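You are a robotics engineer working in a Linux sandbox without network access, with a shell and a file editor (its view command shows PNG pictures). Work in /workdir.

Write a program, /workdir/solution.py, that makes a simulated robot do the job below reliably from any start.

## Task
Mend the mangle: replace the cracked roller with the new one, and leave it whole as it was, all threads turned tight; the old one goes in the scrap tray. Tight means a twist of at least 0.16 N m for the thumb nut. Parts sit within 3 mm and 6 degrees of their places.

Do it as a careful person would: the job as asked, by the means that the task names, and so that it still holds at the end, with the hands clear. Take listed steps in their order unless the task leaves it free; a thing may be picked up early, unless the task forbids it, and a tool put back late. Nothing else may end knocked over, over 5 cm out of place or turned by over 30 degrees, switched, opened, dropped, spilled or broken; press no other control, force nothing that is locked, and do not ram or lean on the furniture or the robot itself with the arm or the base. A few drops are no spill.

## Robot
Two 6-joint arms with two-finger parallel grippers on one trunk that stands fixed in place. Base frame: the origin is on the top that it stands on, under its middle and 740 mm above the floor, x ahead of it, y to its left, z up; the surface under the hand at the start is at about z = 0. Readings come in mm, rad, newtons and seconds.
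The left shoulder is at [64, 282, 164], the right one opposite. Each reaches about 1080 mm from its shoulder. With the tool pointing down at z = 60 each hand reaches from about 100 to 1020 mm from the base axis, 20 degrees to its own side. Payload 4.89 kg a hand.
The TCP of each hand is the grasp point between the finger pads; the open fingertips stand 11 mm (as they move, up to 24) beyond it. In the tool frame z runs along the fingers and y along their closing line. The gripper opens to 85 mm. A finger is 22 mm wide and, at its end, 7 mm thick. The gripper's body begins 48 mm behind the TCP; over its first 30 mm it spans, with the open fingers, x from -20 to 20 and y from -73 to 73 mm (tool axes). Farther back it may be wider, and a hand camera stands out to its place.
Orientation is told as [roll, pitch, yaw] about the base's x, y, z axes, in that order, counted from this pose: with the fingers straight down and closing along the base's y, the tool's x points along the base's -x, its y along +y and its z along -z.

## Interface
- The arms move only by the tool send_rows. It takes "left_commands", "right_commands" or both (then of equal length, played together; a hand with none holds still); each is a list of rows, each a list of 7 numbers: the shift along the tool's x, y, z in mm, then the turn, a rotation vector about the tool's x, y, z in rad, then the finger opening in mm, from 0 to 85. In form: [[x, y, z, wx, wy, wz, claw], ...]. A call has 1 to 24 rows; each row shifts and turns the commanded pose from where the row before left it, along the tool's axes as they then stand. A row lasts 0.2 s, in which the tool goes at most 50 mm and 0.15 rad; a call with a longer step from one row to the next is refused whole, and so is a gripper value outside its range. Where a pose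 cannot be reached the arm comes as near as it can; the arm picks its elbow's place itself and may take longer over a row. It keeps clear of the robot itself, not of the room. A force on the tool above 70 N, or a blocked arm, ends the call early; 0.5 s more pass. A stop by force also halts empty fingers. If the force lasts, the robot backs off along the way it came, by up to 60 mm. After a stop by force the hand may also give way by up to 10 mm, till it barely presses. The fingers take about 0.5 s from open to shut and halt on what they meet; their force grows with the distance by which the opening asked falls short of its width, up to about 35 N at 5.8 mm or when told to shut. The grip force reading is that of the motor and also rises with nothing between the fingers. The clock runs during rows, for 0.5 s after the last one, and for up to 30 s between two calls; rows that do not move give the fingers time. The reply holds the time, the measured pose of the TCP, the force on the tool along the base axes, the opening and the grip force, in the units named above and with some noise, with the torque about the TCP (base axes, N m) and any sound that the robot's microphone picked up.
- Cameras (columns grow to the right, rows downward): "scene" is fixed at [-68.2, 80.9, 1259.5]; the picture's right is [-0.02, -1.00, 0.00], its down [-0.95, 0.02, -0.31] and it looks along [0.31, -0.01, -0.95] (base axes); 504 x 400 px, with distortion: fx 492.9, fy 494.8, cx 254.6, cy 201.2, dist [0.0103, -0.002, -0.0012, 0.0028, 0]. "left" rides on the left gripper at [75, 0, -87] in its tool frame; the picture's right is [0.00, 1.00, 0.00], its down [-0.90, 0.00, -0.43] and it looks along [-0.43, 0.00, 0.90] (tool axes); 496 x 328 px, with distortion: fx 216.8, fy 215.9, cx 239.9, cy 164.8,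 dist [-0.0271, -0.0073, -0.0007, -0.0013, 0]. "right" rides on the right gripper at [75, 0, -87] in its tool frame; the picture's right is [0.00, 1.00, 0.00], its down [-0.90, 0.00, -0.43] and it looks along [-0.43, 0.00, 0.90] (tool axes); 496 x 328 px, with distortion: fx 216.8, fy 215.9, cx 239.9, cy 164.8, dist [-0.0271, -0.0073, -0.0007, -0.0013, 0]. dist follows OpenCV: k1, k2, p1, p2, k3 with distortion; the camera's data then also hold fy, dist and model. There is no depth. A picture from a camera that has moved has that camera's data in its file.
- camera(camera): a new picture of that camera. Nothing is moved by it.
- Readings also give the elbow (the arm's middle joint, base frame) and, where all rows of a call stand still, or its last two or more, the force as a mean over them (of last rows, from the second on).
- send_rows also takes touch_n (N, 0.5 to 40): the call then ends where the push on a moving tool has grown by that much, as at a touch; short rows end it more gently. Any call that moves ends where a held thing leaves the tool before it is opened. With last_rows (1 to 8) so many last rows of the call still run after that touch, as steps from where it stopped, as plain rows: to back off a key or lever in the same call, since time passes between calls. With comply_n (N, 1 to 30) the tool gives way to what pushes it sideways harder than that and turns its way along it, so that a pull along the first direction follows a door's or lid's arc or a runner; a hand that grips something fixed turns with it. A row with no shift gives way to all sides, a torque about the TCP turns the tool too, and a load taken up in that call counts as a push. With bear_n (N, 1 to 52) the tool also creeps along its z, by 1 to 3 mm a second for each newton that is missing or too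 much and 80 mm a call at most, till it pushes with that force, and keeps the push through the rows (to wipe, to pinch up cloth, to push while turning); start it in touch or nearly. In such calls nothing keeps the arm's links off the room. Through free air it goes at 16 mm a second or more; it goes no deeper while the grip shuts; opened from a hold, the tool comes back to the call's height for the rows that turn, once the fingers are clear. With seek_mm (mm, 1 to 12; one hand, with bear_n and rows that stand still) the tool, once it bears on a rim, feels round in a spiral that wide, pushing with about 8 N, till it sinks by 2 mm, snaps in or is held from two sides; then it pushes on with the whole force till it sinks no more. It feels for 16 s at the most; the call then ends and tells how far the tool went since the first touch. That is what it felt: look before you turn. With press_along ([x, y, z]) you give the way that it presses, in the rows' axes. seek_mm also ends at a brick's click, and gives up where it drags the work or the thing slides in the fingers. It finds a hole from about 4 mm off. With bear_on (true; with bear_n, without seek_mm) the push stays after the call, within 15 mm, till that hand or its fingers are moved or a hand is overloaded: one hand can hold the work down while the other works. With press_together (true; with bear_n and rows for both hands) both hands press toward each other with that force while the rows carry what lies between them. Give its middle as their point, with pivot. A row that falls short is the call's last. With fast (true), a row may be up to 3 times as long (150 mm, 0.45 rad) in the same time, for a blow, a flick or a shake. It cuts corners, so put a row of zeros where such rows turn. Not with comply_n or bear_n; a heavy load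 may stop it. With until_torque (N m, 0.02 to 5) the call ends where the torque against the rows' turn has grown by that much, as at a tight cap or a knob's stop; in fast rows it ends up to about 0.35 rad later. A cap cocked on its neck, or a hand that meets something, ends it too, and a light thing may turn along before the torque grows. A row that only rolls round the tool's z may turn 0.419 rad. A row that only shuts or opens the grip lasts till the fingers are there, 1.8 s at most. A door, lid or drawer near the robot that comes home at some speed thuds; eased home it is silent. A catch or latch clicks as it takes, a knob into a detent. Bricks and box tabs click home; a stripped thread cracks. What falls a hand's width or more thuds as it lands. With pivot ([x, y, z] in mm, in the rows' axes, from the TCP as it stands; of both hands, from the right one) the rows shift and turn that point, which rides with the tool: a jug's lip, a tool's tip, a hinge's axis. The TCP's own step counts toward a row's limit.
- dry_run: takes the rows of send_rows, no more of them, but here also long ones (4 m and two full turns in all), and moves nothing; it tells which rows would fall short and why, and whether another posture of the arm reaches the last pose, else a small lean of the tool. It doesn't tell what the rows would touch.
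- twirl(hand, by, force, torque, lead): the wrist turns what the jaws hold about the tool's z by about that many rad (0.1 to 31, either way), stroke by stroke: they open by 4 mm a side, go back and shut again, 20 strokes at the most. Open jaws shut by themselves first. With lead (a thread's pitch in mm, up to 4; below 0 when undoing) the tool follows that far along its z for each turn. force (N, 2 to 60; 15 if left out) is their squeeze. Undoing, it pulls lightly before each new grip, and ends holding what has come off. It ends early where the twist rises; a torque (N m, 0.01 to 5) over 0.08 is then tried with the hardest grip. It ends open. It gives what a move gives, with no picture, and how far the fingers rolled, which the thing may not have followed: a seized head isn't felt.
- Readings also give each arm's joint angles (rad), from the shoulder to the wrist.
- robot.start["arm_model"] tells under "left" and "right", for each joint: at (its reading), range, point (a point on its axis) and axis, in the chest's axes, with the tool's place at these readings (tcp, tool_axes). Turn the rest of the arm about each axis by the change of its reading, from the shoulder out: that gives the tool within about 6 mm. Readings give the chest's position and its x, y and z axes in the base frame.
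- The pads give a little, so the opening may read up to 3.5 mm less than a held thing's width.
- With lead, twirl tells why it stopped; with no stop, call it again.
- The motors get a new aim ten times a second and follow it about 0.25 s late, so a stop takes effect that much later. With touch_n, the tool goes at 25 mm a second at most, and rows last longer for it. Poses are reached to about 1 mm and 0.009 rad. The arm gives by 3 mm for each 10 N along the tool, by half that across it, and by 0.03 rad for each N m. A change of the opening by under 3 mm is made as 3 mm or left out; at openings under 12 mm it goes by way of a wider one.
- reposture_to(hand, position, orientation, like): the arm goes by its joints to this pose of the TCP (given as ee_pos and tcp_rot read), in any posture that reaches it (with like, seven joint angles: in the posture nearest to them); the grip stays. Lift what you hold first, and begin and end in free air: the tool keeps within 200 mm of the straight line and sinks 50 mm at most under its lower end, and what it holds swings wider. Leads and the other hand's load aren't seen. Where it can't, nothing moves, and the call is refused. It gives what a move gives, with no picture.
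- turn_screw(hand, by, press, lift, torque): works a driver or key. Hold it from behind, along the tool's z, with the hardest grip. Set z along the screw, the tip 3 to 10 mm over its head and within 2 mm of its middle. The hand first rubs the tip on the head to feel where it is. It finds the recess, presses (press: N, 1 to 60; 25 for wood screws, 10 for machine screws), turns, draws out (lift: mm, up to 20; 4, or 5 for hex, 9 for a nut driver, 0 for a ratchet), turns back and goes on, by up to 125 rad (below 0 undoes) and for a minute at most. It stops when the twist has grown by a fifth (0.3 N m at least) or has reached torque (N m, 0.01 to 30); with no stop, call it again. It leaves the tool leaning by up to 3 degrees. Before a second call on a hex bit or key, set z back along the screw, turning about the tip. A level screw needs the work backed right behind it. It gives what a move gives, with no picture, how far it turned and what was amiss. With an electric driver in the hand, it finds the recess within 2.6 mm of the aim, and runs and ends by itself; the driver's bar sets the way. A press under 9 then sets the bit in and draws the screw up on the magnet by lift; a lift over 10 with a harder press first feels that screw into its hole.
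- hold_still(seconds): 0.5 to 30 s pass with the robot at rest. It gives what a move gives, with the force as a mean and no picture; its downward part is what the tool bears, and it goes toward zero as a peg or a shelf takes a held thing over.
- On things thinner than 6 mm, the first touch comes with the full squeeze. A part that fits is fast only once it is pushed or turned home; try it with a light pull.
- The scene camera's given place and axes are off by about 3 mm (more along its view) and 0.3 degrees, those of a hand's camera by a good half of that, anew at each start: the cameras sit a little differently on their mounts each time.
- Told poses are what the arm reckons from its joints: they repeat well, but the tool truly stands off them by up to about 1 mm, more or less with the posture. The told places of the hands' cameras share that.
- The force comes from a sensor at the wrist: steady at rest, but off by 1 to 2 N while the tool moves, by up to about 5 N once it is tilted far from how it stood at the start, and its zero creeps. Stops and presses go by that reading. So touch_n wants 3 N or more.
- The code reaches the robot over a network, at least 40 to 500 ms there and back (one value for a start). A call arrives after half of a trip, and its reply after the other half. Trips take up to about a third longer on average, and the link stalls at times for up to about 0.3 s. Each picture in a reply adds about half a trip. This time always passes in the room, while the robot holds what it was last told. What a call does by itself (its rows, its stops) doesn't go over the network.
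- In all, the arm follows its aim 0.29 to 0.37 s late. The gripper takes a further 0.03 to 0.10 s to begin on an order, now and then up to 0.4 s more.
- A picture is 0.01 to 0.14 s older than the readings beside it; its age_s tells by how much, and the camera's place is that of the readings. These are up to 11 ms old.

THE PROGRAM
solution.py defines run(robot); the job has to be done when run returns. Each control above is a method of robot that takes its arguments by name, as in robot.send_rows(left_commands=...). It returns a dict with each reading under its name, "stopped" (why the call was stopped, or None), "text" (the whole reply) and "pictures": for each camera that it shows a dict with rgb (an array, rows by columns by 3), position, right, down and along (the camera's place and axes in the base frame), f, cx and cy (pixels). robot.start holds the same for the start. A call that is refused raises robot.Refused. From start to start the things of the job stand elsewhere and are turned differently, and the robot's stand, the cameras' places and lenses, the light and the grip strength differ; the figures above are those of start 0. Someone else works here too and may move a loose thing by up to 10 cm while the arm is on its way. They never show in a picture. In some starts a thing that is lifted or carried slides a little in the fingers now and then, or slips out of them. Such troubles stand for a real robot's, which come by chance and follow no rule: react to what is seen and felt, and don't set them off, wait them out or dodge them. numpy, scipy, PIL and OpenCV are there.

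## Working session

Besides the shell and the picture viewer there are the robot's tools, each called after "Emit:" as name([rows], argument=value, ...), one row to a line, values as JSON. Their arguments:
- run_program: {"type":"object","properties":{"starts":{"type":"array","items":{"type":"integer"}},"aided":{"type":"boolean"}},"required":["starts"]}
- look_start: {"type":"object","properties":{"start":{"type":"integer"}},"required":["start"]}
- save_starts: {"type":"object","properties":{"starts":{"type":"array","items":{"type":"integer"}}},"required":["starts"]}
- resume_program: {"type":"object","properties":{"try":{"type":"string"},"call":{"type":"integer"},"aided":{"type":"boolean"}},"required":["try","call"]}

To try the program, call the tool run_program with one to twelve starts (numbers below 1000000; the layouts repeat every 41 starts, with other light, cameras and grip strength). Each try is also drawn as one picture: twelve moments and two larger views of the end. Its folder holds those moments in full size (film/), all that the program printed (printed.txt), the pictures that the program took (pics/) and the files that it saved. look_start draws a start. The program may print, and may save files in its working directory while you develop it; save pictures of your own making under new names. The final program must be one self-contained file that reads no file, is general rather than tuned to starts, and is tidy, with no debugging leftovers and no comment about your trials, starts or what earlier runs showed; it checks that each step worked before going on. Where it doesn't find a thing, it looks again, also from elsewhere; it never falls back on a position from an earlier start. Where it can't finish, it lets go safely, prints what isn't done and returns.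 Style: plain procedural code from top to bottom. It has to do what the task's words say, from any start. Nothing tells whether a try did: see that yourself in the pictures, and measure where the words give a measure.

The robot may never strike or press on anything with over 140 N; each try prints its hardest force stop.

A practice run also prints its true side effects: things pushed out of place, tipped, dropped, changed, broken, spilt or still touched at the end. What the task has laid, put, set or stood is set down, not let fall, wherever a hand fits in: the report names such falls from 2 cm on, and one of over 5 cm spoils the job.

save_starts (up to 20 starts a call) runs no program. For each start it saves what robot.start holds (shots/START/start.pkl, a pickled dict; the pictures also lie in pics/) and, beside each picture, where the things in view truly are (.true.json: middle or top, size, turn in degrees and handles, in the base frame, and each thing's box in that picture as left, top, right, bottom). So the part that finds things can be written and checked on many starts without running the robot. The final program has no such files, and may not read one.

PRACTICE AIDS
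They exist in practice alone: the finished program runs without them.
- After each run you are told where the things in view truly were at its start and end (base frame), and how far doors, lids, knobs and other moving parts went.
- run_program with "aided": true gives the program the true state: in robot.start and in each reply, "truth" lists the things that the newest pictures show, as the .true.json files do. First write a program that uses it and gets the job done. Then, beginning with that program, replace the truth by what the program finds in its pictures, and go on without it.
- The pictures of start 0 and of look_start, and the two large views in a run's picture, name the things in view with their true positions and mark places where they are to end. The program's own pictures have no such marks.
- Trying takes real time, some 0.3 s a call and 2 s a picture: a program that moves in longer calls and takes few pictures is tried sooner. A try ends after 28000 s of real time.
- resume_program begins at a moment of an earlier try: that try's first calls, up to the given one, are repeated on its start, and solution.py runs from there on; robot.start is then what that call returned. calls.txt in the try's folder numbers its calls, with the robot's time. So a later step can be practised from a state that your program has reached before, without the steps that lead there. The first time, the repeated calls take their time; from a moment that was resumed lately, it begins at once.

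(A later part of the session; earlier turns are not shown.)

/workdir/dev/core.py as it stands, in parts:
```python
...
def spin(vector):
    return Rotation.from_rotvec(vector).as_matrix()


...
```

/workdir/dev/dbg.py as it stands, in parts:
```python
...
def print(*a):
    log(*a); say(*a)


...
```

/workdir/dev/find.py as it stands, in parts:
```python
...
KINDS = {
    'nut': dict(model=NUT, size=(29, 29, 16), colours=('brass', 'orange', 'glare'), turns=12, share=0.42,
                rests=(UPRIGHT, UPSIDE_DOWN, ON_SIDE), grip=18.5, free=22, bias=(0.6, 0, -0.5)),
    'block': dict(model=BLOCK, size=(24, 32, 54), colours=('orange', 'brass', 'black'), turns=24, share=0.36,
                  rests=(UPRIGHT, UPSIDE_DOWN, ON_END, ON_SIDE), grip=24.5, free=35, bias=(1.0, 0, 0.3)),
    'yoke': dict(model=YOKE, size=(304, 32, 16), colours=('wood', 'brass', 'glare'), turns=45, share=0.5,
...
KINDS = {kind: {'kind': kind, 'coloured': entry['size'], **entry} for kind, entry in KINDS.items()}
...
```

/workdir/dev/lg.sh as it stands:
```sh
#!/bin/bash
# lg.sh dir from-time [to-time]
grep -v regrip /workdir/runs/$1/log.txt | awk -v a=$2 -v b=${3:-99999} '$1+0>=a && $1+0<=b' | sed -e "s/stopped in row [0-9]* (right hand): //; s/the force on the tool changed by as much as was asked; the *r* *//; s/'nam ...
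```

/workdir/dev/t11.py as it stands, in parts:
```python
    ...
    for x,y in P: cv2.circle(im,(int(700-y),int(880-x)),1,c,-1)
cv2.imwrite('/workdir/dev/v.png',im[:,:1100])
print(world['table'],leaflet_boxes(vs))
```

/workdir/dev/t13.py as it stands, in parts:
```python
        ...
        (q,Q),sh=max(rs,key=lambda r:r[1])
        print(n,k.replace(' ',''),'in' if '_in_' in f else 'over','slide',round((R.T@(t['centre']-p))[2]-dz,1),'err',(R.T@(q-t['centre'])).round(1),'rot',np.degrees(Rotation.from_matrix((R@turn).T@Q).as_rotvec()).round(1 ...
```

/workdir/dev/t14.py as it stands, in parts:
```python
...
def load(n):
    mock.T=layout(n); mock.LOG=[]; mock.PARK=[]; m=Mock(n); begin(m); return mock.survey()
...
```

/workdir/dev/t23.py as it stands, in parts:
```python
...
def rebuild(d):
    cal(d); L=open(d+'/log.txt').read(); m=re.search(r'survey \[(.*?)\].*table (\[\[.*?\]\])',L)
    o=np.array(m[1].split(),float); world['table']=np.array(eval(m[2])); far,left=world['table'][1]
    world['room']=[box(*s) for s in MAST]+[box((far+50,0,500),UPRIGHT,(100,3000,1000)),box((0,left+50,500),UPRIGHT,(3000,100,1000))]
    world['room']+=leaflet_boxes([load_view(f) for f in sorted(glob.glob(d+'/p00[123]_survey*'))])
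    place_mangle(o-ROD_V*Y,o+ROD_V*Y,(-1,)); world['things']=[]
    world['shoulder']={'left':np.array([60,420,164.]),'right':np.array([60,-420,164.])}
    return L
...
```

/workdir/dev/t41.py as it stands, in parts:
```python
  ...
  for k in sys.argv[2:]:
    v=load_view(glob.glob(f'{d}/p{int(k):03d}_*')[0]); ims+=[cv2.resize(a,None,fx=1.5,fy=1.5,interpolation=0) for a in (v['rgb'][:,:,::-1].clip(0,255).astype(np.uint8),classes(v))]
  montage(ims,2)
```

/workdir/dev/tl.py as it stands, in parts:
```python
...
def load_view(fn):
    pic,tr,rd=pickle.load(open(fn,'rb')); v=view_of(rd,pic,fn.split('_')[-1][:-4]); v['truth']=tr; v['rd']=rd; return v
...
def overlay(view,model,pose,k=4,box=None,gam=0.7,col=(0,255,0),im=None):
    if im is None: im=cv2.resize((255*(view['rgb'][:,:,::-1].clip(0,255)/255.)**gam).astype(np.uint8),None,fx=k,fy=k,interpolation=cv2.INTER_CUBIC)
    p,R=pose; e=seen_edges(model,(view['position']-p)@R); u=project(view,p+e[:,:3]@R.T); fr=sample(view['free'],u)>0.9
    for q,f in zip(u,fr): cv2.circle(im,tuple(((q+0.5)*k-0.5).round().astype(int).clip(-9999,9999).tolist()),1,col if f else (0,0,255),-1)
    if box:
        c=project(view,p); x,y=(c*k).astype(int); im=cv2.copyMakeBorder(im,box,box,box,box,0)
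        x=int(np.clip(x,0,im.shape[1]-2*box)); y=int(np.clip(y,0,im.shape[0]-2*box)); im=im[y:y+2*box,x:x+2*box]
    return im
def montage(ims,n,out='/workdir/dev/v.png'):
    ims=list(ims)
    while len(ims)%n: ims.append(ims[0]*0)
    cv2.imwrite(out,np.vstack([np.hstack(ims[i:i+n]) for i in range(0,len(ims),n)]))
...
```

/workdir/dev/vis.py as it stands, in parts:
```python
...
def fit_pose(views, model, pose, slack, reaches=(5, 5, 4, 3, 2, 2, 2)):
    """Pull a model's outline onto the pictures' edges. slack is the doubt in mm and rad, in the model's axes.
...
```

Emit:
run_program(starts=[700000,700001,700002,700003,700004,700005,700006,700007,700008,700009,700010,700011], aided=true)

```text
start 700000: the program ran to its end; ended at 998 s after 475 calls; force stops 0; side effects: none; picture: runs/040_start700000/film.png
truly, at the start (base frame, mm): new roller middle [447.0, 131.0, 21.0], turned 98.0 degrees; bearing block middle [348.0, 150.0, 166.0], turned -90.0 degrees; bearing block middle [348.0, -50.0, 166.0], turned -90.0 degrees; yoke bar middle [347.0, 50.0, 201.0], turned -90.0 degrees; thumb nut middle [348.0, 187.0, 217.0], turned -90.0 degrees; thumb nut middle [348.0, -87.0, 217.0], turned -90.0 degrees; cracked roller middle [349.0, 50.0, 130.0], turned -90.0 degrees; scrap top [368.0, -295.0, 4.0], turned -90.0 degrees; mangle leaflet middle [619.0, 281.0, 133.0], turned -89.0 degrees; cranked lower roller middle [348.0, 31.0, 84.0], turned to 0.0 degrees (shut 0.0, open 360.0)
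truly, at the end (base frame, mm): new roller middle [349.0, 51.0, 130.0], turned -90.0 degrees; bearing block middle [347.0, 149.0, 166.0], turned -90.0 degrees; bearing block middle [348.0, -50.0, 166.0], turned -90.0 degrees; yoke bar middle [348.0, 49.0, 201.0], turned -90.0 degrees; thumb nut middle [348.0, 187.0, 217.0], turned -114.0 degrees; thumb nut middle [348.0, -87.0, 217.0], turned -144.0 degrees; cracked roller middle [368.0, -293.0, 25.0], turned 180.0 degrees; scrap top [368.0, -295.0, 4.0], turned -90.0 degrees
truly, parts that move: cranked lower roller turns from 0 (shut) to 360 (open) degrees: 0 at the start, -0.1 to 0 on the way, -0.1 at the end
the right nut is tight at 0.57 N m
the left nut is tight at 0.51 N m
The mangle is mended.

start 700001: the program ran to its end; ended at 1056 s after 571 calls; force stops 0; side effects: none; picture: runs/040_start700001/film.png
truly, at the start (base frame, mm): new roller middle [371.0, 235.0, 21.0], turned -174.0 degrees; bearing block middle [298.0, 100.0, 166.0], turned -90.0 degrees; bearing block middle [298.0, -100.0, 166.0], turned -90.0 degrees; yoke bar middle [297.0, 0.0, 201.0], turned -90.0 degrees; thumb nut middle [298.0, 137.0, 217.0], turned -90.0 degrees; thumb nut middle [298.0, -137.0, 217.0], turned -90.0 degrees; cracked roller middle [299.0, 0.0, 130.0], turned -90.0 degrees; scrap top [318.0, -345.0, 4.0], turned -90.0 degrees; cranked lower roller middle [298.0, -19.0, 84.0], turned to 0.0 degrees (shut 0.0, open 360.0)
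truly, at the end (base frame, mm): new roller middle [297.0, 0.0, 130.0], turned -90.0 degrees; bearing block middle [299.0, 100.0, 166.0], turned -90.0 degrees; bearing block middle [299.0, -99.0, 166.0], turned 90.0 degrees; yoke bar middle [298.0, 0.0, 201.0], turned -90.0 degrees; thumb nut middle [298.0, 137.0, 217.0], turned -127.0 degrees; thumb nut middle [298.0, -137.0, 217.0], turned 50.0 degrees; cracked roller middle [318.0, -349.0, 25.0], turned 180.0 degrees
truly, parts that move: cranked lower roller turns from 0 (shut) to 360 (open) degrees: 0 at the start, 0 to 0.4 on the way, 0.2 at the end
DROPPED the right block
the right nut is tight at 0.54 N m
the left nut is tight at 0.54 N m
The mangle is mended.

start 700002: the program ran to its end; ended at 1232 s after 625 calls; force stops 0; side effects: none; picture: runs/040_start700002/film.png
truly, at the start (base frame, mm): new roller middle [209.0, 173.0, 21.0], turned 87.0 degrees; bearing block middle [298.0, 150.0, 166.0], turned -90.0 degrees; bearing block middle [298.0, -50.0, 166.0], turned -90.0 degrees; yoke bar middle [297.0, 50.0, 201.0], turned -90.0 degrees; thumb nut middle [298.0, 187.0, 217.0], turned -90.0 degrees; thumb nut middle [298.0, -87.0, 217.0], turned -90.0 degrees; cracked roller middle [299.0, 50.0, 130.0], turned -90.0 degrees; scrap top [318.0, -295.0, 4.0], turned -90.0 degrees; cranked lower roller middle [298.0, 31.0, 84.0], turned to 0.0 degrees (shut 0.0, open 360.0)
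truly, at the end (base frame, mm): new roller middle [299.0, 50.0, 130.0], turned -90.0 degrees; bearing block middle [297.0, 150.0, 166.0], turned -90.0 degrees; bearing block middle [298.0, -49.0, 166.0], turned 90.0 degrees; yoke bar middle [298.0, 50.0, 201.0], turned -90.0 degrees; thumb nut middle [298.0, 187.0, 217.0], turned -159.0 degrees; thumb nut middle [298.0, -87.0, 217.0], turned -92.0 degrees; cracked roller middle [321.0, -297.0, 25.0], turned 179.0 degrees; scrap top [318.0, -295.0, 4.0], turned -90.0 degrees
truly, parts that move: cranked lower roller turns from 0 (shut) to 360 (open) degrees: 0 at the start, 0 to 0.2 on the way, 0.2 at the end
DROPPED the left nut
DROPPED the right block
the right nut is tight at 0.54 N m
the left nut is tight at 0.48 N m
The mangle is mended.

start 700003: the program ran to its end; ended at 1076 s after 587 calls; force stops 0; side effects: none; picture: runs/040_start700003/film.png
truly, at the start (base frame, mm): new roller middle [355.0, 255.0, 36.0], turned 6.0 degrees; bearing block middle [298.0, 50.0, 166.0], turned -90.0 degrees; bearing block middle [298.0, -150.0, 166.0], turned -90.0 degrees; yoke bar middle [298.0, -50.0, 201.0], turned -90.0 degrees; thumb nut middle [298.0, 87.0, 217.0], turned -90.0 degrees; thumb nut middle [298.0, -187.0, 217.0], turned -90.0 degrees; cracked roller middle [298.0, -50.0, 130.0], turned -90.0 degrees; scrap top [318.0, -395.0, 4.0], turned -90.0 degrees; cranked lower roller middle [298.0, -69.0, 84.0], turned to 0.0 degrees (shut 0.0, open 360.0)
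truly, at the end (base frame, mm): new roller middle [299.0, -50.0, 130.0], turned -90.0 degrees; bearing block middle [297.0, 50.0, 166.0], turned -90.0 degrees; bearing block middle [297.0, -150.0, 166.0], turned -90.0 degrees; yoke bar middle [298.0, -51.0, 201.0], turned -90.0 degrees; thumb nut middle [298.0, 87.0, 217.0], turned -104.0 degrees; thumb nut middle [298.0, -187.0, 217.0], turned 66.0 degrees; cracked roller middle [318.0, -398.0, 25.0], turned 1.0 degrees; scrap top [318.0, -395.0, 4.0], turned -90.0 degrees
truly, parts that move: cranked lower roller turns from 0 (shut) to 360 (open) degrees: 0 at the start, 0 to 0.2 on the way, 0.2 at the end
DROPPED the yoke
DROPPED the yoke
the right nut is tight at 0.53 N m
the left nut is tight at 0.60 N m
The mangle is mended.

start 700004: the program ran to its end; ended at 1324 s after 584 calls; force stops 0; side effects: none; picture: runs/040_start700004/film.png
truly, at the start (base frame, mm): new roller middle [284.0, 322.0, 21.0], turned -171.0 degrees; bearing block middle [348.0, 150.0, 166.0], turned -90.0 degrees; bearing block middle [348.0, -50.0, 166.0], turned -90.0 degrees; yoke bar middle [347.0, 50.0, 201.0], turned -90.0 degrees; thumb nut middle [348.0, 187.0, 217.0], turned -90.0 degrees; thumb nut middle [348.0, -87.0, 217.0], turned -90.0 degrees; cracked roller middle [349.0, 50.0, 130.0], turned -90.0 degrees; scrap top [368.0, -295.0, 4.0], turned -90.0 degrees; cranked lower roller middle [348.0, 31.0, 84.0], turned to 0.0 degrees (shut 0.0, open 360.0); scrap tray middle [368.0, -295.0, 15.0], turned -90.0 degrees
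truly, at the end (base frame, mm): new roller middle [347.0, 50.0, 130.0], turned 90.0 degrees; bearing block middle [349.0, 150.0, 166.0], turned -90.0 degrees; bearing block middle [349.0, -50.0, 166.0], turned -90.0 degrees; yoke bar middle [348.0, 49.0, 201.0], turned -90.0 degrees; thumb nut middle [348.0, 187.0, 217.0], turned 21.0 degrees; thumb nut middle [348.0, -87.0, 217.0], turned -115.0 degrees; cracked roller middle [371.0, -301.0, 25.0], turned -179.0 degrees; scrap top [368.0, -295.0, 4.0], turned -90.0 degrees
truly, parts that move: cranked lower roller turns from 0 (shut) to 360 (open) degrees: 0 at the start, 0 to 0 on the way, 0 at the end
DROPPED the left nut
the right nut is tight at 0.47 N m
the left nut is tight at 0.68 N m
The mangle is mended.

start 700005: the program ran to its end; ended at 999 s after 484 calls; force stops 0; side effects: none; picture: runs/040_start700005/film.png
truly, at the start (base frame, mm): new roller middle [370.0, 371.0, 21.0], turned 2.0 degrees; bearing block middle [348.0, 50.0, 166.0], turned -90.0 degrees; bearing block middle [348.0, -150.0, 166.0], turned -90.0 degrees; yoke bar middle [347.0, -50.0, 201.0], turned -90.0 degrees; thumb nut middle [348.0, 87.0, 217.0], turned -90.0 degrees; thumb nut middle [348.0, -187.0, 217.0], turned -90.0 degrees; cracked roller middle [349.0, -50.0, 130.0], turned -90.0 degrees; scrap top [368.0, -395.0, 4.0], turned -90.0 degrees; cranked lower roller middle [348.0, -69.0, 84.0], turned to 0.0 degrees (shut 0.0, open 360.0)
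truly, at the end (base frame, mm): new roller middle [347.0, -49.0, 130.0], turned -90.0 degrees; bearing block middle [349.0, 50.0, 166.0], turned -90.0 degrees; bearing block middle [349.0, -150.0, 166.0], turned -90.0 degrees; yoke bar middle [348.0, -51.0, 201.0], turned -90.0 degrees; thumb nut middle [348.0, 87.0, 217.0], turned 52.0 degrees; thumb nut middle [348.0, -187.0, 217.0], turned 67.0 degrees; cracked roller middle [368.0, -389.0, 25.0], turned 0.0 degrees; scrap top [368.0, -395.0, 4.0], turned -90.0 degrees
truly, parts that move: cranked lower roller turns from 0 (shut) to 360 (open) degrees: 0 at the start, 0 to 0.4 on the way, 0.3 at the end
the right nut is tight at 0.48 N m
the left nut is tight at 0.45 N m
The mangle is mended.

start 700006: the program ran to its end; ended at 958 s after 490 calls; force stops 0; side effects: none; picture: runs/040_start700006/film.png
truly, at the start (base frame, mm): new roller middle [283.0, 329.0, 36.0], turned -13.0 degrees; bearing block middle [348.0, 150.0, 166.0], turned -90.0 degrees; bearing block middle [348.0, -50.0, 166.0], turned -90.0 degrees; yoke bar middle [348.0, 50.0, 201.0], turned -90.0 degrees; thumb nut middle [348.0, 187.0, 217.0], turned -90.0 degrees; thumb nut middle [348.0, -87.0, 217.0], turned -90.0 degrees; cracked roller middle [348.0, 50.0, 130.0], turned -90.0 degrees; scrap top [368.0, -295.0, 4.0], turned -90.0 degrees; cranked lower roller middle [348.0, 31.0, 84.0], turned to 0.0 degrees (shut 0.0, open 360.0); scrap tray middle [368.0, -295.0, 15.0], turned -90.0 degrees
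truly, at the end (base frame, mm): new roller middle [348.0, 51.0, 130.0], turned 90.0 degrees; bearing block middle [349.0, 149.0, 166.0], turned -90.0 degrees; bearing block middle [349.0, -50.0, 166.0], turned -90.0 degrees; yoke bar middle [349.0, 50.0, 201.0], turned -90.0 degrees; thumb nut middle [348.0, 187.0, 217.0], turned -99.0 degrees; thumb nut middle [348.0, -87.0, 217.0], turned 65.0 degrees; cracked roller middle [367.0, -296.0, 25.0], turned -180.0 degrees; scrap top [368.0, -295.0, 4.0], turned -90.0 degrees
truly, parts that move: cranked lower roller turns from 0 (shut) to 360 (open) degrees: 0 at the start, 0 to 0.1 on the way, 0.1 at the end
the right nut is tight at 0.61 N m
the left nut is tight at 0.55 N m
The mangle is mended.

start 700007: the program ran to its end; ended at 1053 s after 514 calls; force stops 0; side effects: none; picture: runs/040_start700007/film.png
truly, at the start (base frame, mm): new roller middle [232.0, 152.0, 21.0], turned 5.0 degrees; bearing block middle [298.0, 50.0, 166.0], turned -90.0 degrees; bearing block middle [298.0, -150.0, 166.0], turned -90.0 degrees; yoke bar middle [297.0, -50.0, 201.0], turned -90.0 degrees; thumb nut middle [298.0, 87.0, 217.0], turned -90.0 degrees; thumb nut middle [298.0, -187.0, 217.0], turned -90.0 degrees; cracked roller middle [299.0, -50.0, 130.0], turned -90.0 degrees; scrap top [318.0, -395.0, 4.0], turned -90.0 degrees; cranked lower roller middle [298.0, -69.0, 84.0], turned to 0.0 degrees (shut 0.0, open 360.0); mangle leaflet middle [540.0, 202.0, 133.0], turned -93.0 degrees
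truly, at the end (base frame, mm): new roller middle [299.0, -50.0, 130.0], turned -90.0 degrees; bearing block middle [297.0, 50.0, 166.0], turned -90.0 degrees; bearing block middle [297.0, -149.0, 166.0], turned -90.0 degrees; yoke bar middle [298.0, -49.0, 201.0], turned -90.0 degrees; thumb nut middle [298.0, 87.0, 217.0], turned 65.0 degrees; thumb nut middle [298.0, -187.0, 217.0], turned 82.0 degrees; cracked roller middle [318.0, -389.0, 25.0], turned -1.0 degrees; scrap top [318.0, -395.0, 4.0], turned -90.0 degrees
truly, parts that move: cranked lower roller turns from 0 (shut) to 360 (open) degrees: 0 at the start, -0.1 to 0.2 on the way, 0.2 at the end
the right nut is tight at 0.48 N m
the left nut is tight at 0.60 N m
The mangle is mended.

start 700008: the program ran to its end; ended at 942 s after 507 calls; force stops 0; side effects: none; picture: runs/040_start700008/film.png
truly, at the start (base frame, mm): new roller middle [204.0, 167.0, 21.0], turned -127.0 degrees; bearing block middle [298.0, 100.0, 166.0], turned -90.0 degrees; bearing block middle [298.0, -100.0, 166.0], turned -90.0 degrees; yoke bar middle [297.0, 0.0, 201.0], turned -90.0 degrees; thumb nut middle [298.0, 137.0, 217.0], turned -90.0 degrees; thumb nut middle [298.0, -137.0, 217.0], turned -90.0 degrees; cracked roller middle [299.0, 0.0, 130.0], turned -90.0 degrees; scrap top [318.0, -345.0, 4.0], turned -90.0 degrees; mangle leaflet middle [586.0, 304.0, 133.0], turned -83.0 degrees; cranked lower roller middle [298.0, -19.0, 84.0], turned to 0.0 degrees (shut 0.0, open 360.0)
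truly, at the end (base frame, mm): new roller middle [297.0, 1.0, 130.0], turned -90.0 degrees; bearing block middle [299.0, 100.0, 166.0], turned -90.0 degrees; bearing block middle [299.0, -100.0, 166.0], turned -90.0 degrees; yoke bar middle [298.0, 1.0, 201.0], turned -90.0 degrees; thumb nut middle [298.0, 137.0, 217.0], turned -144.0 degrees; thumb nut middle [298.0, -137.0, 217.0], turned -115.0 degrees; cracked roller middle [317.0, -349.0, 25.0], turned 180.0 degrees; scrap top [318.0, -345.0, 4.0], turned -90.0 degrees
truly, parts that move: cranked lower roller turns from 0 (shut) to 360 (open) degrees: 0 at the start, 0 to 0 on the way, -0 at the end
DROPPED the left nut
the right nut is tight at 0.59 N m
the left nut is tight at 0.51 N m
The mangle is mended.

start 700009: the program ran to its end; ended at 893 s after 470 calls; force stops 0; side effects: none; picture: runs/040_start700009/film.png
truly, at the start (base frame, mm): new roller middle [511.0, 250.0, 21.0], turned 106.0 degrees; bearing block middle [348.0, 150.0, 166.0], turned -90.0 degrees; bearing block middle [348.0, -50.0, 166.0], turned -90.0 degrees; yoke bar middle [348.0, 50.0, 201.0], turned -90.0 degrees; thumb nut middle [348.0, 187.0, 217.0], turned -90.0 degrees; thumb nut middle [348.0, -87.0, 217.0], turned -90.0 degrees; cracked roller middle [348.0, 50.0, 130.0], turned -90.0 degrees; scrap top [368.0, -295.0, 4.0], turned -90.0 degrees; cranked lower roller middle [348.0, 31.0, 84.0], turned to 0.0 degrees (shut 0.0, open 360.0)
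truly, at the end (base frame, mm): new roller middle [348.0, 51.0, 130.0], turned -90.0 degrees; bearing block middle [347.0, 149.0, 166.0], turned -90.0 degrees; bearing block middle [349.0, -50.0, 166.0], turned -90.0 degrees; yoke bar middle [348.0, 50.0, 201.0], turned -90.0 degrees; thumb nut middle [348.0, 187.0, 217.0], turned -113.0 degrees; thumb nut middle [348.0, -87.0, 217.0], turned -143.0 degrees; cracked roller middle [369.0, -297.0, 25.0], turned 180.0 degrees; scrap top [368.0, -295.0, 4.0], turned -90.0 degrees
truly, parts that move: cranked lower roller turns from 0 (shut) to 360 (open) degrees: 0 at the start, 0 to 0 on the way, 0 at the end
the right nut is tight at 0.55 N m
the left nut is tight at 0.47 N m
The mangle is mended.

start 700010: the program ran to its end; ended at 1115 s after 623 calls; force stops 0; side effects: none; picture: runs/040_start700010/film.png
truly, at the start (base frame, mm): new roller middle [277.0, 201.0, 21.0], turned 169.0 degrees; bearing block middle [298.0, 100.0, 166.0], turned -90.0 degrees; bearing block middle [298.0, -100.0, 166.0], turned -90.0 degrees; yoke bar middle [297.0, 0.0, 201.0], turned -90.0 degrees; thumb nut middle [298.0, 137.0, 217.0], turned -90.0 degrees; thumb nut middle [298.0, -137.0, 217.0], turned -90.0 degrees; cracked roller middle [299.0, 0.0, 130.0], turned -90.0 degrees; scrap top [318.0, -345.0, 4.0], turned -90.0 degrees; mangle leaflet middle [553.0, 345.0, 133.0], turned -94.0 degrees; cranked lower roller middle [298.0, -19.0, 84.0], turned to 0.0 degrees (shut 0.0, open 360.0)
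truly, at the end (base frame, mm): new roller middle [297.0, 0.0, 130.0], turned -90.0 degrees; bearing block middle [297.0, 99.0, 166.0], turned -89.0 degrees; bearing block middle [299.0, -100.0, 166.0], turned -90.0 degrees; yoke bar middle [298.0, 0.0, 201.0], turned -90.0 degrees; thumb nut middle [298.0, 137.0, 217.0], turned -159.0 degrees; thumb nut middle [298.0, -137.0, 217.0], turned -68.0 degrees; cracked roller middle [316.0, -349.0, 25.0], turned 180.0 degrees
truly, parts that move: cranked lower roller turns from 0 (shut) to 360 (open) degrees: 0 at the start, 0 to 0.3 on the way, 0.3 at the end
DROPPED the left nut
the right nut is tight at 0.46 N m
the left nut is tight at 0.53 N m
The mangle is mended.

start 700011: the program ran to its end; ended at 984 s after 510 calls; force stops 0; side effects: none; picture: runs/040_start700011/film.png
truly, at the start (base frame, mm): new roller middle [293.0, 12.0, 21.0], turned 17.0 degrees; bearing block middle [349.0, -150.0, 166.0], turned -90.0 degrees; bearing block middle [349.0, -349.0, 166.0], turned -90.0 degrees; yoke bar middle [348.0, -251.0, 201.0], turned -90.0 degrees; thumb nut middle [348.0, -113.0, 217.0], turned -90.0 degrees; thumb nut middle [349.0, -387.0, 217.0], turned -90.0 degrees; cracked roller middle [348.0, -249.0, 130.0], turned -90.0 degrees; scrap top [369.0, -595.0, 4.0], turned -90.0 degrees; mangle leaflet middle [643.0, 33.0, 133.0], turned -98.0 degrees; cranked lower roller middle [348.0, -269.0, 84.0], turned to -12.3 degrees (shut 0.0, open 360.0); roller cradle middle [358.0, 83.0, 13.0], turned 1.0 degrees
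truly, at the end (base frame, mm): new roller middle [349.0, -250.0, 130.0], turned -90.0 degrees; bearing block middle [347.0, -150.0, 166.0], turned -90.0 degrees; bearing block middle [348.0, -350.0, 166.0], turned -90.0 degrees; yoke bar middle [349.0, -250.0, 201.0], turned -90.0 degrees; thumb nut middle [348.0, -113.0, 217.0], turned 97.0 degrees; thumb nut middle [349.0, -387.0, 217.0], turned 66.0 degrees; cracked roller middle [371.0, -594.0, 25.0], turned 180.0 degrees; scrap top [369.0, -595.0, 4.0], turned -90.0 degrees
truly, parts that move: cranked lower roller turns from 0 (shut) to 360 (open) degrees: -12.3 at the start, -12.3 to -12.1 on the way, -12.1 at the end
the right nut is tight at 0.60 N m
the left nut is tight at 0.58 N m
The mangle is mended.
```

```bash
cd /workdir/dev; ./build.sh final; mkdir -p old/v24; cp core.py vis.py mod.py find.py plan.py look.py job.py dbg.py old/v24/; cp ../solution.py old/v24/final.py; cat > odd.sh <<'E'
#!/bin/bash
# odd.sh RUN: the unusual lines of each try's log
for d in /workdir/runs/$1_*; do b=$(basename $d); W=${W:-170} ./lg.sh $b 0 | grep -E "take p[0-9]+ False|-> None|table NONE|tray NONE|fit_in False|lay_down False|TEXT|DROPPED|Stopped|Trace|STOP \{\}|touch_n': 25" | sed "s/^/${b: -3} /"; done
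E
chmod +x odd.sh; ./odd.sh 040
```

```text
1608 ../solution.py
001 355 DROPPED right block r [440.9, -47.7, 186.6] [0.002, 0.005, -3.14] F[-0.6, 0.2, 1.2] op 0.0 heard: thud
001 370 sight p8 x1 right block [478. -49. 12.] -> None {'bearing block', 'centre': [481, -48, 13], 'yaw': -6, 'tilt': 90, 'foot_top_z': [0, 25]} 0.2s
001 378 sight p9 x1 right block [297.3 -0.3 10. ] -> None {'bearing block', 'centre': [297, 100, 166], 'yaw': -90, 'tilt': 4, 'foot_top_z': [138, 194]} 0.2s
002 303 DROPPED left nut r [415.3, 103, 290.1] [0.005, -0.002, 2.599] F[-0.5, 0.4, -0.3] op 0.0 heard: thud
002 614 DROPPED right block r [364.9, -56.6, 315.6] [0.002, -0.003, 0.608] F[-0.4, -0.4, -0.9] op 0.0 heard: thud, thud
002 698 sight p30 x1 right block [440.1 -34.3 10. ] -> None {'bearing block', 'centre': [441, -34, 13], 'yaw': 90, 'tilt': 90, 'foot_top_z': [0, 25]} 0.4s
002 702 sight p31 x1 right block [298. 49.7 10. ] -> None {'bearing block', 'centre': [441, -34, 13], 'yaw': 90, 'tilt': 90, 'foot_top_z': [0, 25]} 0.2s
002 740 take p36 False [441. -36.1 12. ] yaw 90.4 z [-0. 1. 0.] | err [47. 54.9 -1. ] tyaw 87.0 tilt 90 r [441.1, 7.9, 57] [-0.002, -0.789, -1.557] F[-0.4, 0.4, 0.4] op 48.5 
003 602 take p22 False [ 529.7 -135.1 8. ] yaw 90.1 z [0. 0. 1.] | err [ 70.7 -22.1 0. ] tyaw -93.0 tilt 0 r [529.4, -135.2, 70.3] [0.003, -0.002, 1.574] F[0.1, -0.3, 0.6] op
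003 628 DROPPED yoke r [299.2, -49.8, 290.1] [0.001, 0, 1.571] F[0.2, 0.1, 0.9] op 0.0 heard: thud, thud
003 662 trace p29 yoke [299.2 -49.8 272.3] -> None {'yoke bar', 'centre': [467, -72, 8], 'yaw': -114, 'tilt': 0, 'foot_top_z': [0, 16]} 8.0s
003 732 DROPPED yoke r [467.7, -71.6, 58.8] [0.002, -0.005, 1.162] F[0, -0.5, 0.2] op 0.0 
004 335 DROPPED left nut r [427.8, 122.9, 290] [0, -0.009, 2.03] F[0, 0.7, -0.3] op 0.0 heard: thud
004 349 sight p7 x1 left nut [427.7 123. 10. ] -> None {'thumb nut', 'centre': [430, 311, 14], 'yaw': 146, 'tilt': 90, 'foot_top_z': [-6, 33]} 0.3s
004 356 sight p8 x1 left nut [349.1 49.7 10. ] -> None {'thumb nut', 'centre': [229, -152, 8], 'yaw': 66, 'tilt': 0, 'foot_top_z': [0, 16]} 0.2s
007 737 take p28 False [ 410.6 -251.4 8. ] yaw -0.0 z [0. 0. 1.] | err [-0.4 -0.4 0. ] tyaw 92.0 tilt 0 r [410.6, -251.2, 70.9] [0, 0, 0.002] F[0, 0.1, -0.8] op 45.2 
008 279 DROPPED left nut r [297.4, 136.8, 266.5] [0.005, 0.004, -0.007] F[0.8, -0.7, -1.1] op 0.0 
010 282 DROPPED left nut r [379.5, 81.2, 290.6] [0.002, -0.002, 1.774] F[-0.8, 0.9, -0.8] op 0.0 heard: thud
010 294 sight p7 x1 left nut [379.5 81.2 10. ] -> None None 0.5s
010 679 fit_in False [-0.1 -0.7 47.2]
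010 689 lay_down False [530. -80.3 8. ] [-0.5 -0.7 59.9]
010 696 lay_down False [ 650. -110.3 8. ] [-0.2 -0.4 59.7]
```

```bash
cd /workdir/dev; W=200 ./lg.sh 040_start700010 625 790; echo; W=200 ./lg.sh 040_start700007 715 765; echo;  W=160 ./lg.sh 040_start700001 355 420;
```

```text
626 take p30 True [530.3 -80.2 8. ] yaw 89.9 z [0. 0. 1.] | no truth r [530.5, -79.4, 70.7] [0.005, 0.002, 1.569] F[-1.7, 0.3, -1.8] op 32.0 
631 hold p31 yoke [-0. 0. 17.7] tilt [ 0. -0.2 -0.6] err None
638 hold p32 yoke [-0. 0. 17.7] tilt [ 0. -0.2 -0.6] err None
646 hold p33 yoke [-0. 0. 17.7] tilt [ 0. -0.2 -0.6] err None
654 hold p34 yoke [-0. 0. 17.7] tilt [ 0. -0.2 -0.6] err None
662 hold p35 yoke [-0. 0. 17.7] tilt [ 0. -0.2 -0.6] err None
670 hold p36 yoke [-0. 0. 17.7] tilt [ 0. -0.2 -0.6] err None
679 fit_in False [-0.1 -0.7 47.2]
688 STOP {'touch_n': 5} [530.4, -79.3, 51.2] [0, -0.002, 1.569] F[-0.9, 0, -1.4] op 32.0 
689 lay_down False [530. -80.3 8. ] [-0.5 -0.7 59.9]
695 STOP {'touch_n': 5} [649.8, -110.6, 49] [0, 0.005, 1.567] F[-1.1, 0, -2] op 32.0 
696 lay_down False [ 650. -110.3 8. ] [-0.2 -0.4 59.7]
704 STOP {'touch_n': 5} [560.2, -470.4, 44.2] [0, -0.007, 1.569] F[-0.6, 0.3, -1.4] op 32.0 
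704 lay_down True [ 560. -470.3 8. ] [ 0.2 -0. 18.5]
712 sight p37 x1 yoke [ 560.2 -470.3 10. ] -> [ 556.6 -536.3 8. ] yaw -94.0 z [0. 0. 1.] | no truth 0.9s
716 sight p38 x1 yoke [ 556.6 -536.3 8. ] -> [ 556.5 -536.7 8. ] yaw -94.1 z [0. 0. 1.] | no truth 0.7s
716 plan yoke seat right [ 556.5 -536.7 25.8] [ 0. 0. 85.9] jaw 48 off [ 0. 0. 17.8] way [[0, 0, 45]] 0.0s
731 take p39 True [ 556.4 -536.3 8. ] yaw 86.0 z [0. 0. 1.] | no truth r [556.3, -536.6, 70.3] [0.004, -0.007, 1.506] F[-0.5, -0.1, -1] op 32.0 
740 hold p40 yoke [ 0. 0. 17.2] tilt [ 0. 0.3 -0.2] err None
746 STOP {'touch_n': 8} [298.7, -0.1, 218.6] [0.002, -0.008, 1.571] F[-0.7, -0.6, 0.7] op 32.0 
746 fit_in True [0.1 0.1 0.4]
748 == bring right nut seat
753 sight p41 x1 right nut [ 439.4 -140.1 10. ] -> [ 439. -140.1 8. ] yaw 0.0 z [0. 0. 1.] | no truth 0.4s
753 plan right nut seat right [ 439. -140.1 26.5] [ 0. 0. 135.] jaw 45 off [ 0. 0. 18.5] way [[0, 0, 45]] 0.1s
770 take p42 True [ 439.2 -140.1 8. ] yaw 0.0 z [0. 0. 1.] | no truth r [439.2, -140.1, 71.3] [-0.002, -0.002, 2.36] F[-0.5, 1.2, -0.4] op 27.6 
777 hold p43 nut [ 0.5 0. 21.9] tilt [0. 0. 0.] err None
783 STOP {'touch_n': 8} [298.4, -137.1, 247.8] [0.003, -0.007, 0.003] F[-1.5, 0.7, 0.5] op 27.6 
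783 fit_in True [-0.4 0.2 0.9]

719 sight p27 x1 right nut [ 410.4 -251.5 10. ] -> [ 410.2 -251.1 8. ] yaw -0.0 z [0. 0. 1.] | err [-0.8 -0.1 0. ] tyaw 92.0 tilt 0 0.4s
719 plan right nut seat right [ 410.2 -251.1 26.5] [ 0. 0. -0.] jaw 45 off [ 0. 0. 18.5] way [[0, 0, 45]] 0.0s
737 take p28 False [ 410.6 -251.4 8. ] yaw -0.0 z [0. 0. 1.] | err [-0.4 -0.4 0. ] tyaw 92.0 tilt 0 r [410.6, -251.2, 70.9] [0, 0, 0.002] F[0, 0.1, -0.8] op 45.2 
741 sight p29 x1 right nut [ 410.6 -251.4 10. ] -> [ 482. -257.8 8. ] yaw -0.0 z [0. 0. 1.] | err [-1. 0.2 0. ] tyaw 84.0 tilt 0 0.4s
745 sight p30 x1 right nut [ 482. -257.8 8. ] -> [ 482.4 -257.7 8. ] yaw -0.0 z [0. 0. 1.] | err [-0.6 0.3 0. ] tyaw 84.0 tilt 0 0.3s
752 sight p31 x2 right nut [ 482.4 -257.7 8. ] -> [ 482.7 -258.2 8. ] yaw -0.0 z [0. 0. 1.] | err [-0.3 -0.2 0. ] tyaw 84.0 tilt 0 0.7s
758 sight p32 x3 right nut [ 482.7 -258.2 8. ] -> [ 482.5 -257.9 8. ] yaw -0.0 z [0. 0. 1.] | err [-0.5 0.1 0. ] tyaw 84.0 tilt 0 1.2s
758 plan right nut seat right [ 482.5 -257.9 26.5] [ 0. 0. -0.] jaw 45 off [ 0. 0. 18.5] way [[0, 0, 45]] 0.0s

355 DROPPED right block r [440.9, -47.7, 186.6] [0.002, 0.005, -3.14] F[-0.6, 0.2, 1.2] op 0.0 heard: thud
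366 sight p7 x1 right block [441. -47.7 10. ] -> [478. -49. 12.] yaw -2.2 z [ 1. -0. 0.] | err [-3. -1. -1.] tyaw -6.0 tilt 90 0.5s
370 sight p8 x1 right block [478. -49. 12.] -> None {'bearing block', 'centre': [481, -48, 13], 'yaw': -6, 'tilt': 90, 'foot_top_z': [0, 25]} 0.2s
378 sight p9 x1 right block [297.3 -0.3 10. ] -> None {'bearing block', 'centre': [297, 100, 166], 'yaw': -90, 'tilt': 4, 'foot_top_z': [138, 194]} 0.2s
389 sight p11 x1 right block [477.4 -45.2 10. ] -> [479.6 -48. 12. ] yaw -2.3 z [ 1. -0. 0.] | err [-1.4 0. -1. ] tyaw -6.0 tilt 90 0.4s
395 sight p12 x2 right block [479.6 -48. 12. ] -> [478. -47.9 12. ] yaw -2.5 z [ 1. -0. 0.] | err [-3. 0.1 -1. ] tyaw -6.0 tilt 90 1.0s
401 sight p13 x3 right block [478. -47.9 12. ] -> [478.1 -48. 12. ] yaw -2.6 z [ 1. -0. 0.] | err [-2.9 -0. -1. ] tyaw -6.0 tilt 90 1.7s
408 sight p14 x1 yoke [560.1 -77.3 10. ] -> [559.3 -78.5 8. ] yaw -89.9 z [0. 0. 1.] | err [-1.7 -1.5 0. ] tyaw -90.0 tilt 0 0.8s
408 == bring left block table
408 plan left block table right [297.2 99.7 190.5] [ 0. 0. 90.] jaw 48 off [ 0. 0. 24.5] way [[0, 0, 37]] 0.1s
```

```bash
cd /workdir/dev; export OMP_NUM_THREADS=1; cat > show.py <<'E'
# show.py RUN k k k ... : montage of the saved pictures
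import sys,glob,pickle,cv2,numpy as np
d='/workdir/runs/'+sys.argv[1]; ims=[]
for k in sys.argv[2:]:
    f=glob.glob(f'{d}/p{int(k):03d}_*')[0]; pic,tr,rd=pickle.load(open(f,'rb')); h=f.split('_')[-1][:-4]
    im=np.ascontiguousarray((255*(pic['rgb'][:,:,::-1]/255.)**0.75).astype(np.uint8)); cv2.putText(im,f"{k} t{rd['t']:.0f} {np.round(rd[h+'_ee_pos']).astype(int).tolist()}",(4,14),0,0.45,(0,255,255),1); ims.append(im)
n=3 if len(ims)!=4 else 2
while len(ims)%n: ims.append(ims[0]*0)
cv2.imwrite('/workdir/dev/v.png',np.vstack([np.hstack(ims[i:i+n]) for i in range(0,len(ims),n)]))
E
python3 show.py 040_start700010 30 31 32 36 37 40; grep -c "no truth" /workdir/runs/040_*/log.txt; awk '$2>=620 && $2<=642' /workdir/runs/040_start700010/calls.txt | cut -c1-160
```

```text
/workdir/runs/040_start700000/log.txt:2
/workdir/runs/040_start700001/log.txt:2
/workdir/runs/040_start700002/log.txt:2
/workdir/runs/040_start700003/log.txt:2
/workdir/runs/040_start700004/log.txt:2
/workdir/runs/040_start700005/log.txt:2
/workdir/runs/040_start700006/log.txt:2
/workdir/runs/040_start700007/log.txt:2
/workdir/runs/040_start700008/log.txt:2
/workdir/runs/040_start700009/log.txt:2
/workdir/runs/040_start700010/log.txt:27
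/workdir/runs/040_start700011/log.txt:2
341 621.8 s send_rows
342 623.1 s send_rows
343 625.7 s send_rows
344 627.9 s send_rows
345 629.8 s send_rows
346 631.0 s send_rows
347 631.1 s camera
348 632.4 s send_rows
349 633.7 s send_rows
350 636.5 s send_rows
351 638.4 s send_rows
352 638.4 s camera
353 639.8 s send_rows
354 641.0 s send_rows
```

View /workdir/dev/v.png

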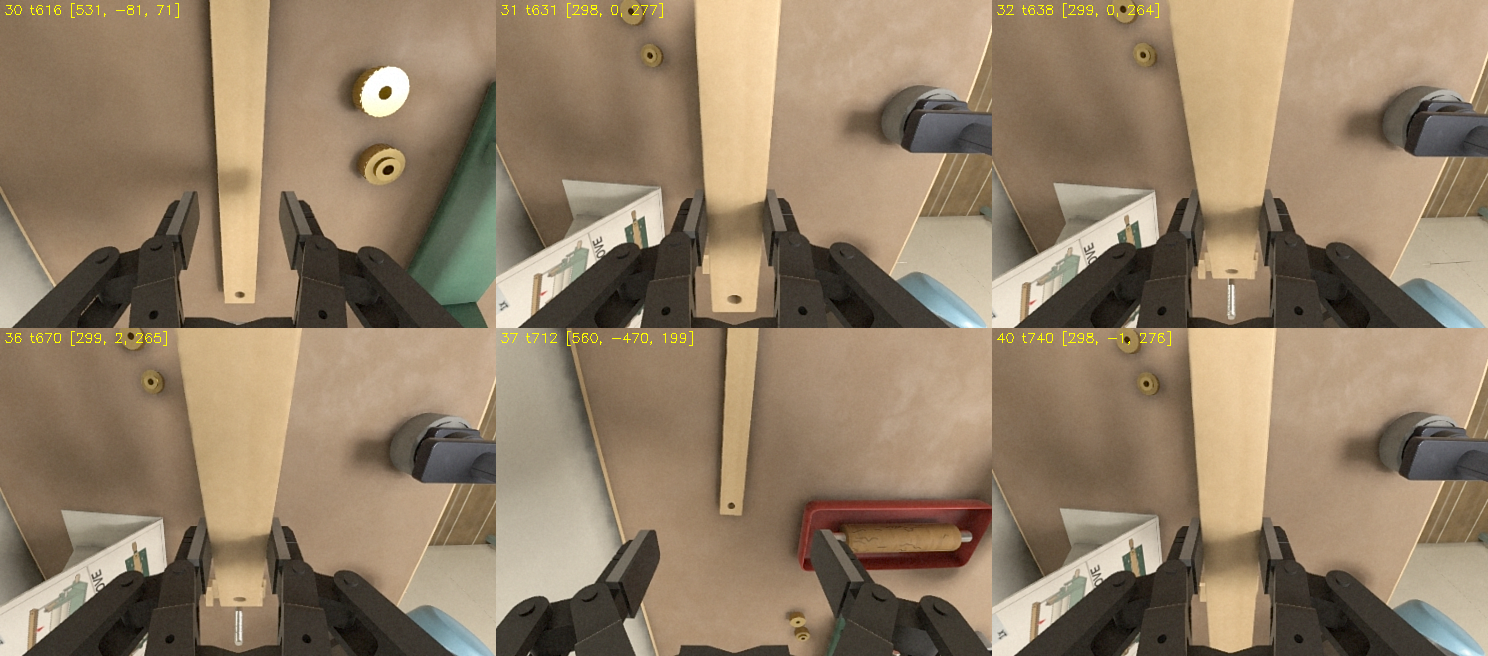

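```bash
cd /workdir/dev; export OMP_NUM_THREADS=1; cat > t59.py <<'E'
exec(open('t23.py').read().split("if __name__=='__main__':\n  last")[0])
def hold(view,thing,offset,turn,tilts):
    p,R=view['tool']; slack=np.array([1.5,0.3,4,0,0.05,0.01]); out=[]
    for tilt in tilts:
        (q,Q),share=max((fit_pose([view],thing['model'],(p+R@offset-slide*Z,R@turn@spin(tilt*Y)),slack) for slide in (0,-5,5,10,15,20)),key=lambda f:f[1])
        out.append((share,tilt,(q-p)@R-thing['bias'],np.degrees(Rotation.from_matrix(turn.T@R.T@Q).as_rotvec()),(q,Q)))
    return out
d='/workdir/runs/040_start700010'; rebuild(d); th=KINDS['yoke']; ims=[]
for k in (31,32,33,36,40):
    v=load_view(glob.glob(f'{d}/p{k:03d}_*')[0]); t0=time.time()
    r=hold(v,th,np.array([0,0,17.7]),np.diag([-1.,1,-1]),(0,-.1,.1,-.2,.2,-.3,.3))
    print(k,round(time.time()-t0,1),[(round(a,2),b) for a,b,*_ in r]); b=max(r,key=lambda e:e[0]); print('   ',b[2],b[3]); ims.append(overlay(v,th['model'],b[4],k=1))
montage(ims,3)
# all other holds of long things: does a tilted start ever win wrongly?
for d in sorted(glob.glob('/workdir/runs/040_*')):
    L=rebuild(d)
    for m in re.finditer(r'hold p(\d+) (yoke|new roller) \[(.*?)\] tilt \[(.*?)\]',L):
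        v=load_view(glob.glob(f'{d}/p{int(m[1]):03d}_*')[0]); th=KINDS[m[2]]
        if m[2]!='yoke' or d.endswith('010'): continue
        r=hold(v,th,np.array(m[3].split(),float),np.diag([-1.,1,-1]),(0,-.1,.1,-.2,.2,-.3,.3)); b=max(r,key=lambda e:e[0])
        print(d[-3:],m[1],m[2],[round(float(a),2) for a,*_ in r],b[2],b[3],'|',m[4])
E
python3 t59.py 2>&1 | sed 's/np.float64//g'
```

```text
31 0.2 [((0.74), 0), ((0.73), -0.1), ((0.72), 0.1), ((0.68), -0.2), ((0.66), 0.2), ((0.35), -0.3), ((0.31), 0.3)]
    [-0.    0.04 17.73] [ 0.   -0.16 -0.56]
32 0.2 [((0.1), 0), ((0.09), -0.1), ((0.22), 0.1), ((0.09), -0.2), ((0.25), 0.2), ((0.09), -0.3), ((0.31), 0.3)]
    [-0.89  0.01 17.72] [ 0.   18.12  0.01]
33 0.2 [((0.11), 0), ((0.1), -0.1), ((0.22), 0.1), ((0.09), -0.2), ((0.25), 0.2), ((0.08), -0.3), ((0.31), 0.3)]
    [-1.1  -0.   17.31] [-0.   17.89 -0.  ]
36 0.2 [((0.1), 0), ((0.09), -0.1), ((0.21), 0.1), ((0.1), -0.2), ((0.25), 0.2), ((0.09), -0.3), ((0.31), 0.3)]
    [ 0.13  0.02 16.47] [ 0.   17.48  0.  ]
40 0.2 [((0.72), 0), ((0.71), -0.1), ((0.7), 0.1), ((0.65), -0.2), ((0.67), 0.2), ((0.18), -0.3), ((0.32), 0.3)]
    [ 0.    0.04 17.21] [ 0.    0.33 -0.22]
000 24 yoke [0.66, 0.67, 0.67, 0.53, 0.56, 0.21, 0.16] [ 0.5   0.05 18.55] [-0.01  0.6   0.04] | -0.   0.7  0. 
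001 36 yoke [0.7, 0.69, 0.68, 0.64, 0.63, 0.17, 0.2] [ 0.13  0.12 21.79] [-0.    0.28 -0.06] |  0.   0.3 -0.1
002 50 yoke [0.69, 0.68, 0.68, 0.62, 0.64, 0.18, 0.17] [-0.    0.03 16.87] [-0.   -0.1   0.05] | -0.  -0.2  0.1
003 45 yoke [0.76, 0.76, 0.75, 0.69, 0.67, 0.2, 0.18] [ 0.   -0.01 17.12] [ 0.    0.14 -0.06] |  0.   0.2 -0.1
004 31 yoke [0.74, 0.74, 0.74, 0.71, 0.7, 0.31, 0.35] [-0.    0.08 17.6 ] [-0.    0.16  0.06] | -0.   0.1  0. 
004 32 yoke [0.75, 0.75, 0.69, 0.71, 0.47, 0.21, 0.16] [-0.    0.02 17.6 ] [ 0.   -0.92  0.08] |  0.  -0.9  0.1
005 24 yoke [0.7, 0.69, 0.69, 0.63, 0.6, 0.2, 0.17] [ 0.    0.08 17.6 ] [ 0.    0.12 -0.03] |  0.   0.1 -0. 
005 25 yoke [0.73, 0.73, 0.71, 0.68, 0.45, 0.35, 0.13] [ 1.54  0.08 18.21] [ 0.01 -0.91  0.08] | -0.  -0.5  0.1
006 23 yoke [0.79, 0.78, 0.77, 0.7, 0.68, 0.2, 0.17] [ 0.    0.09 18.69] [-0.    0.13  0.13] | -0.   0.1  0.1
007 25 yoke [0.66, 0.65, 0.65, 0.55, 0.53, 0.17, 0.18] [ 0.    0.15 17.06] [ 0.   -0.31  0.01] |  0.  -0.3 -0. 
007 26 yoke [0.68, 0.69, 0.66, 0.6, 0.43, 0.17, 0.26] [ 0.89  0.15 17.58] [-0.   -0.26 -0.01] |  0.   0.2 -0. 
008 25 yoke [0.76, 0.75, 0.74, 0.7, 0.71, 0.2, 0.49] [ 0.    0.1  17.84] [-0.    0.37  0.06] | 0.  0.5 0.1
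008 26 yoke [0.77, 0.77, 0.75, 0.64, 0.65, 0.42, 0.24] [ 0.02  0.08 17.47] [-0.    0.38  0.  ] | 0.  0.3 0. 
009 23 yoke [0.65, 0.63, 0.63, 0.51, 0.51, 0.19, 0.2] [-0.01 -0.03 18.04] [ 0.    0.08 -0.09] | -0.  -0.4 -0.1
011 23 yoke [0.64, 0.62, 0.62, 0.54, 0.41, 0.17, 0.11] [-0.    0.1  18.01] [-0.    0.06  0.08] | -0.   0.   0.1
```

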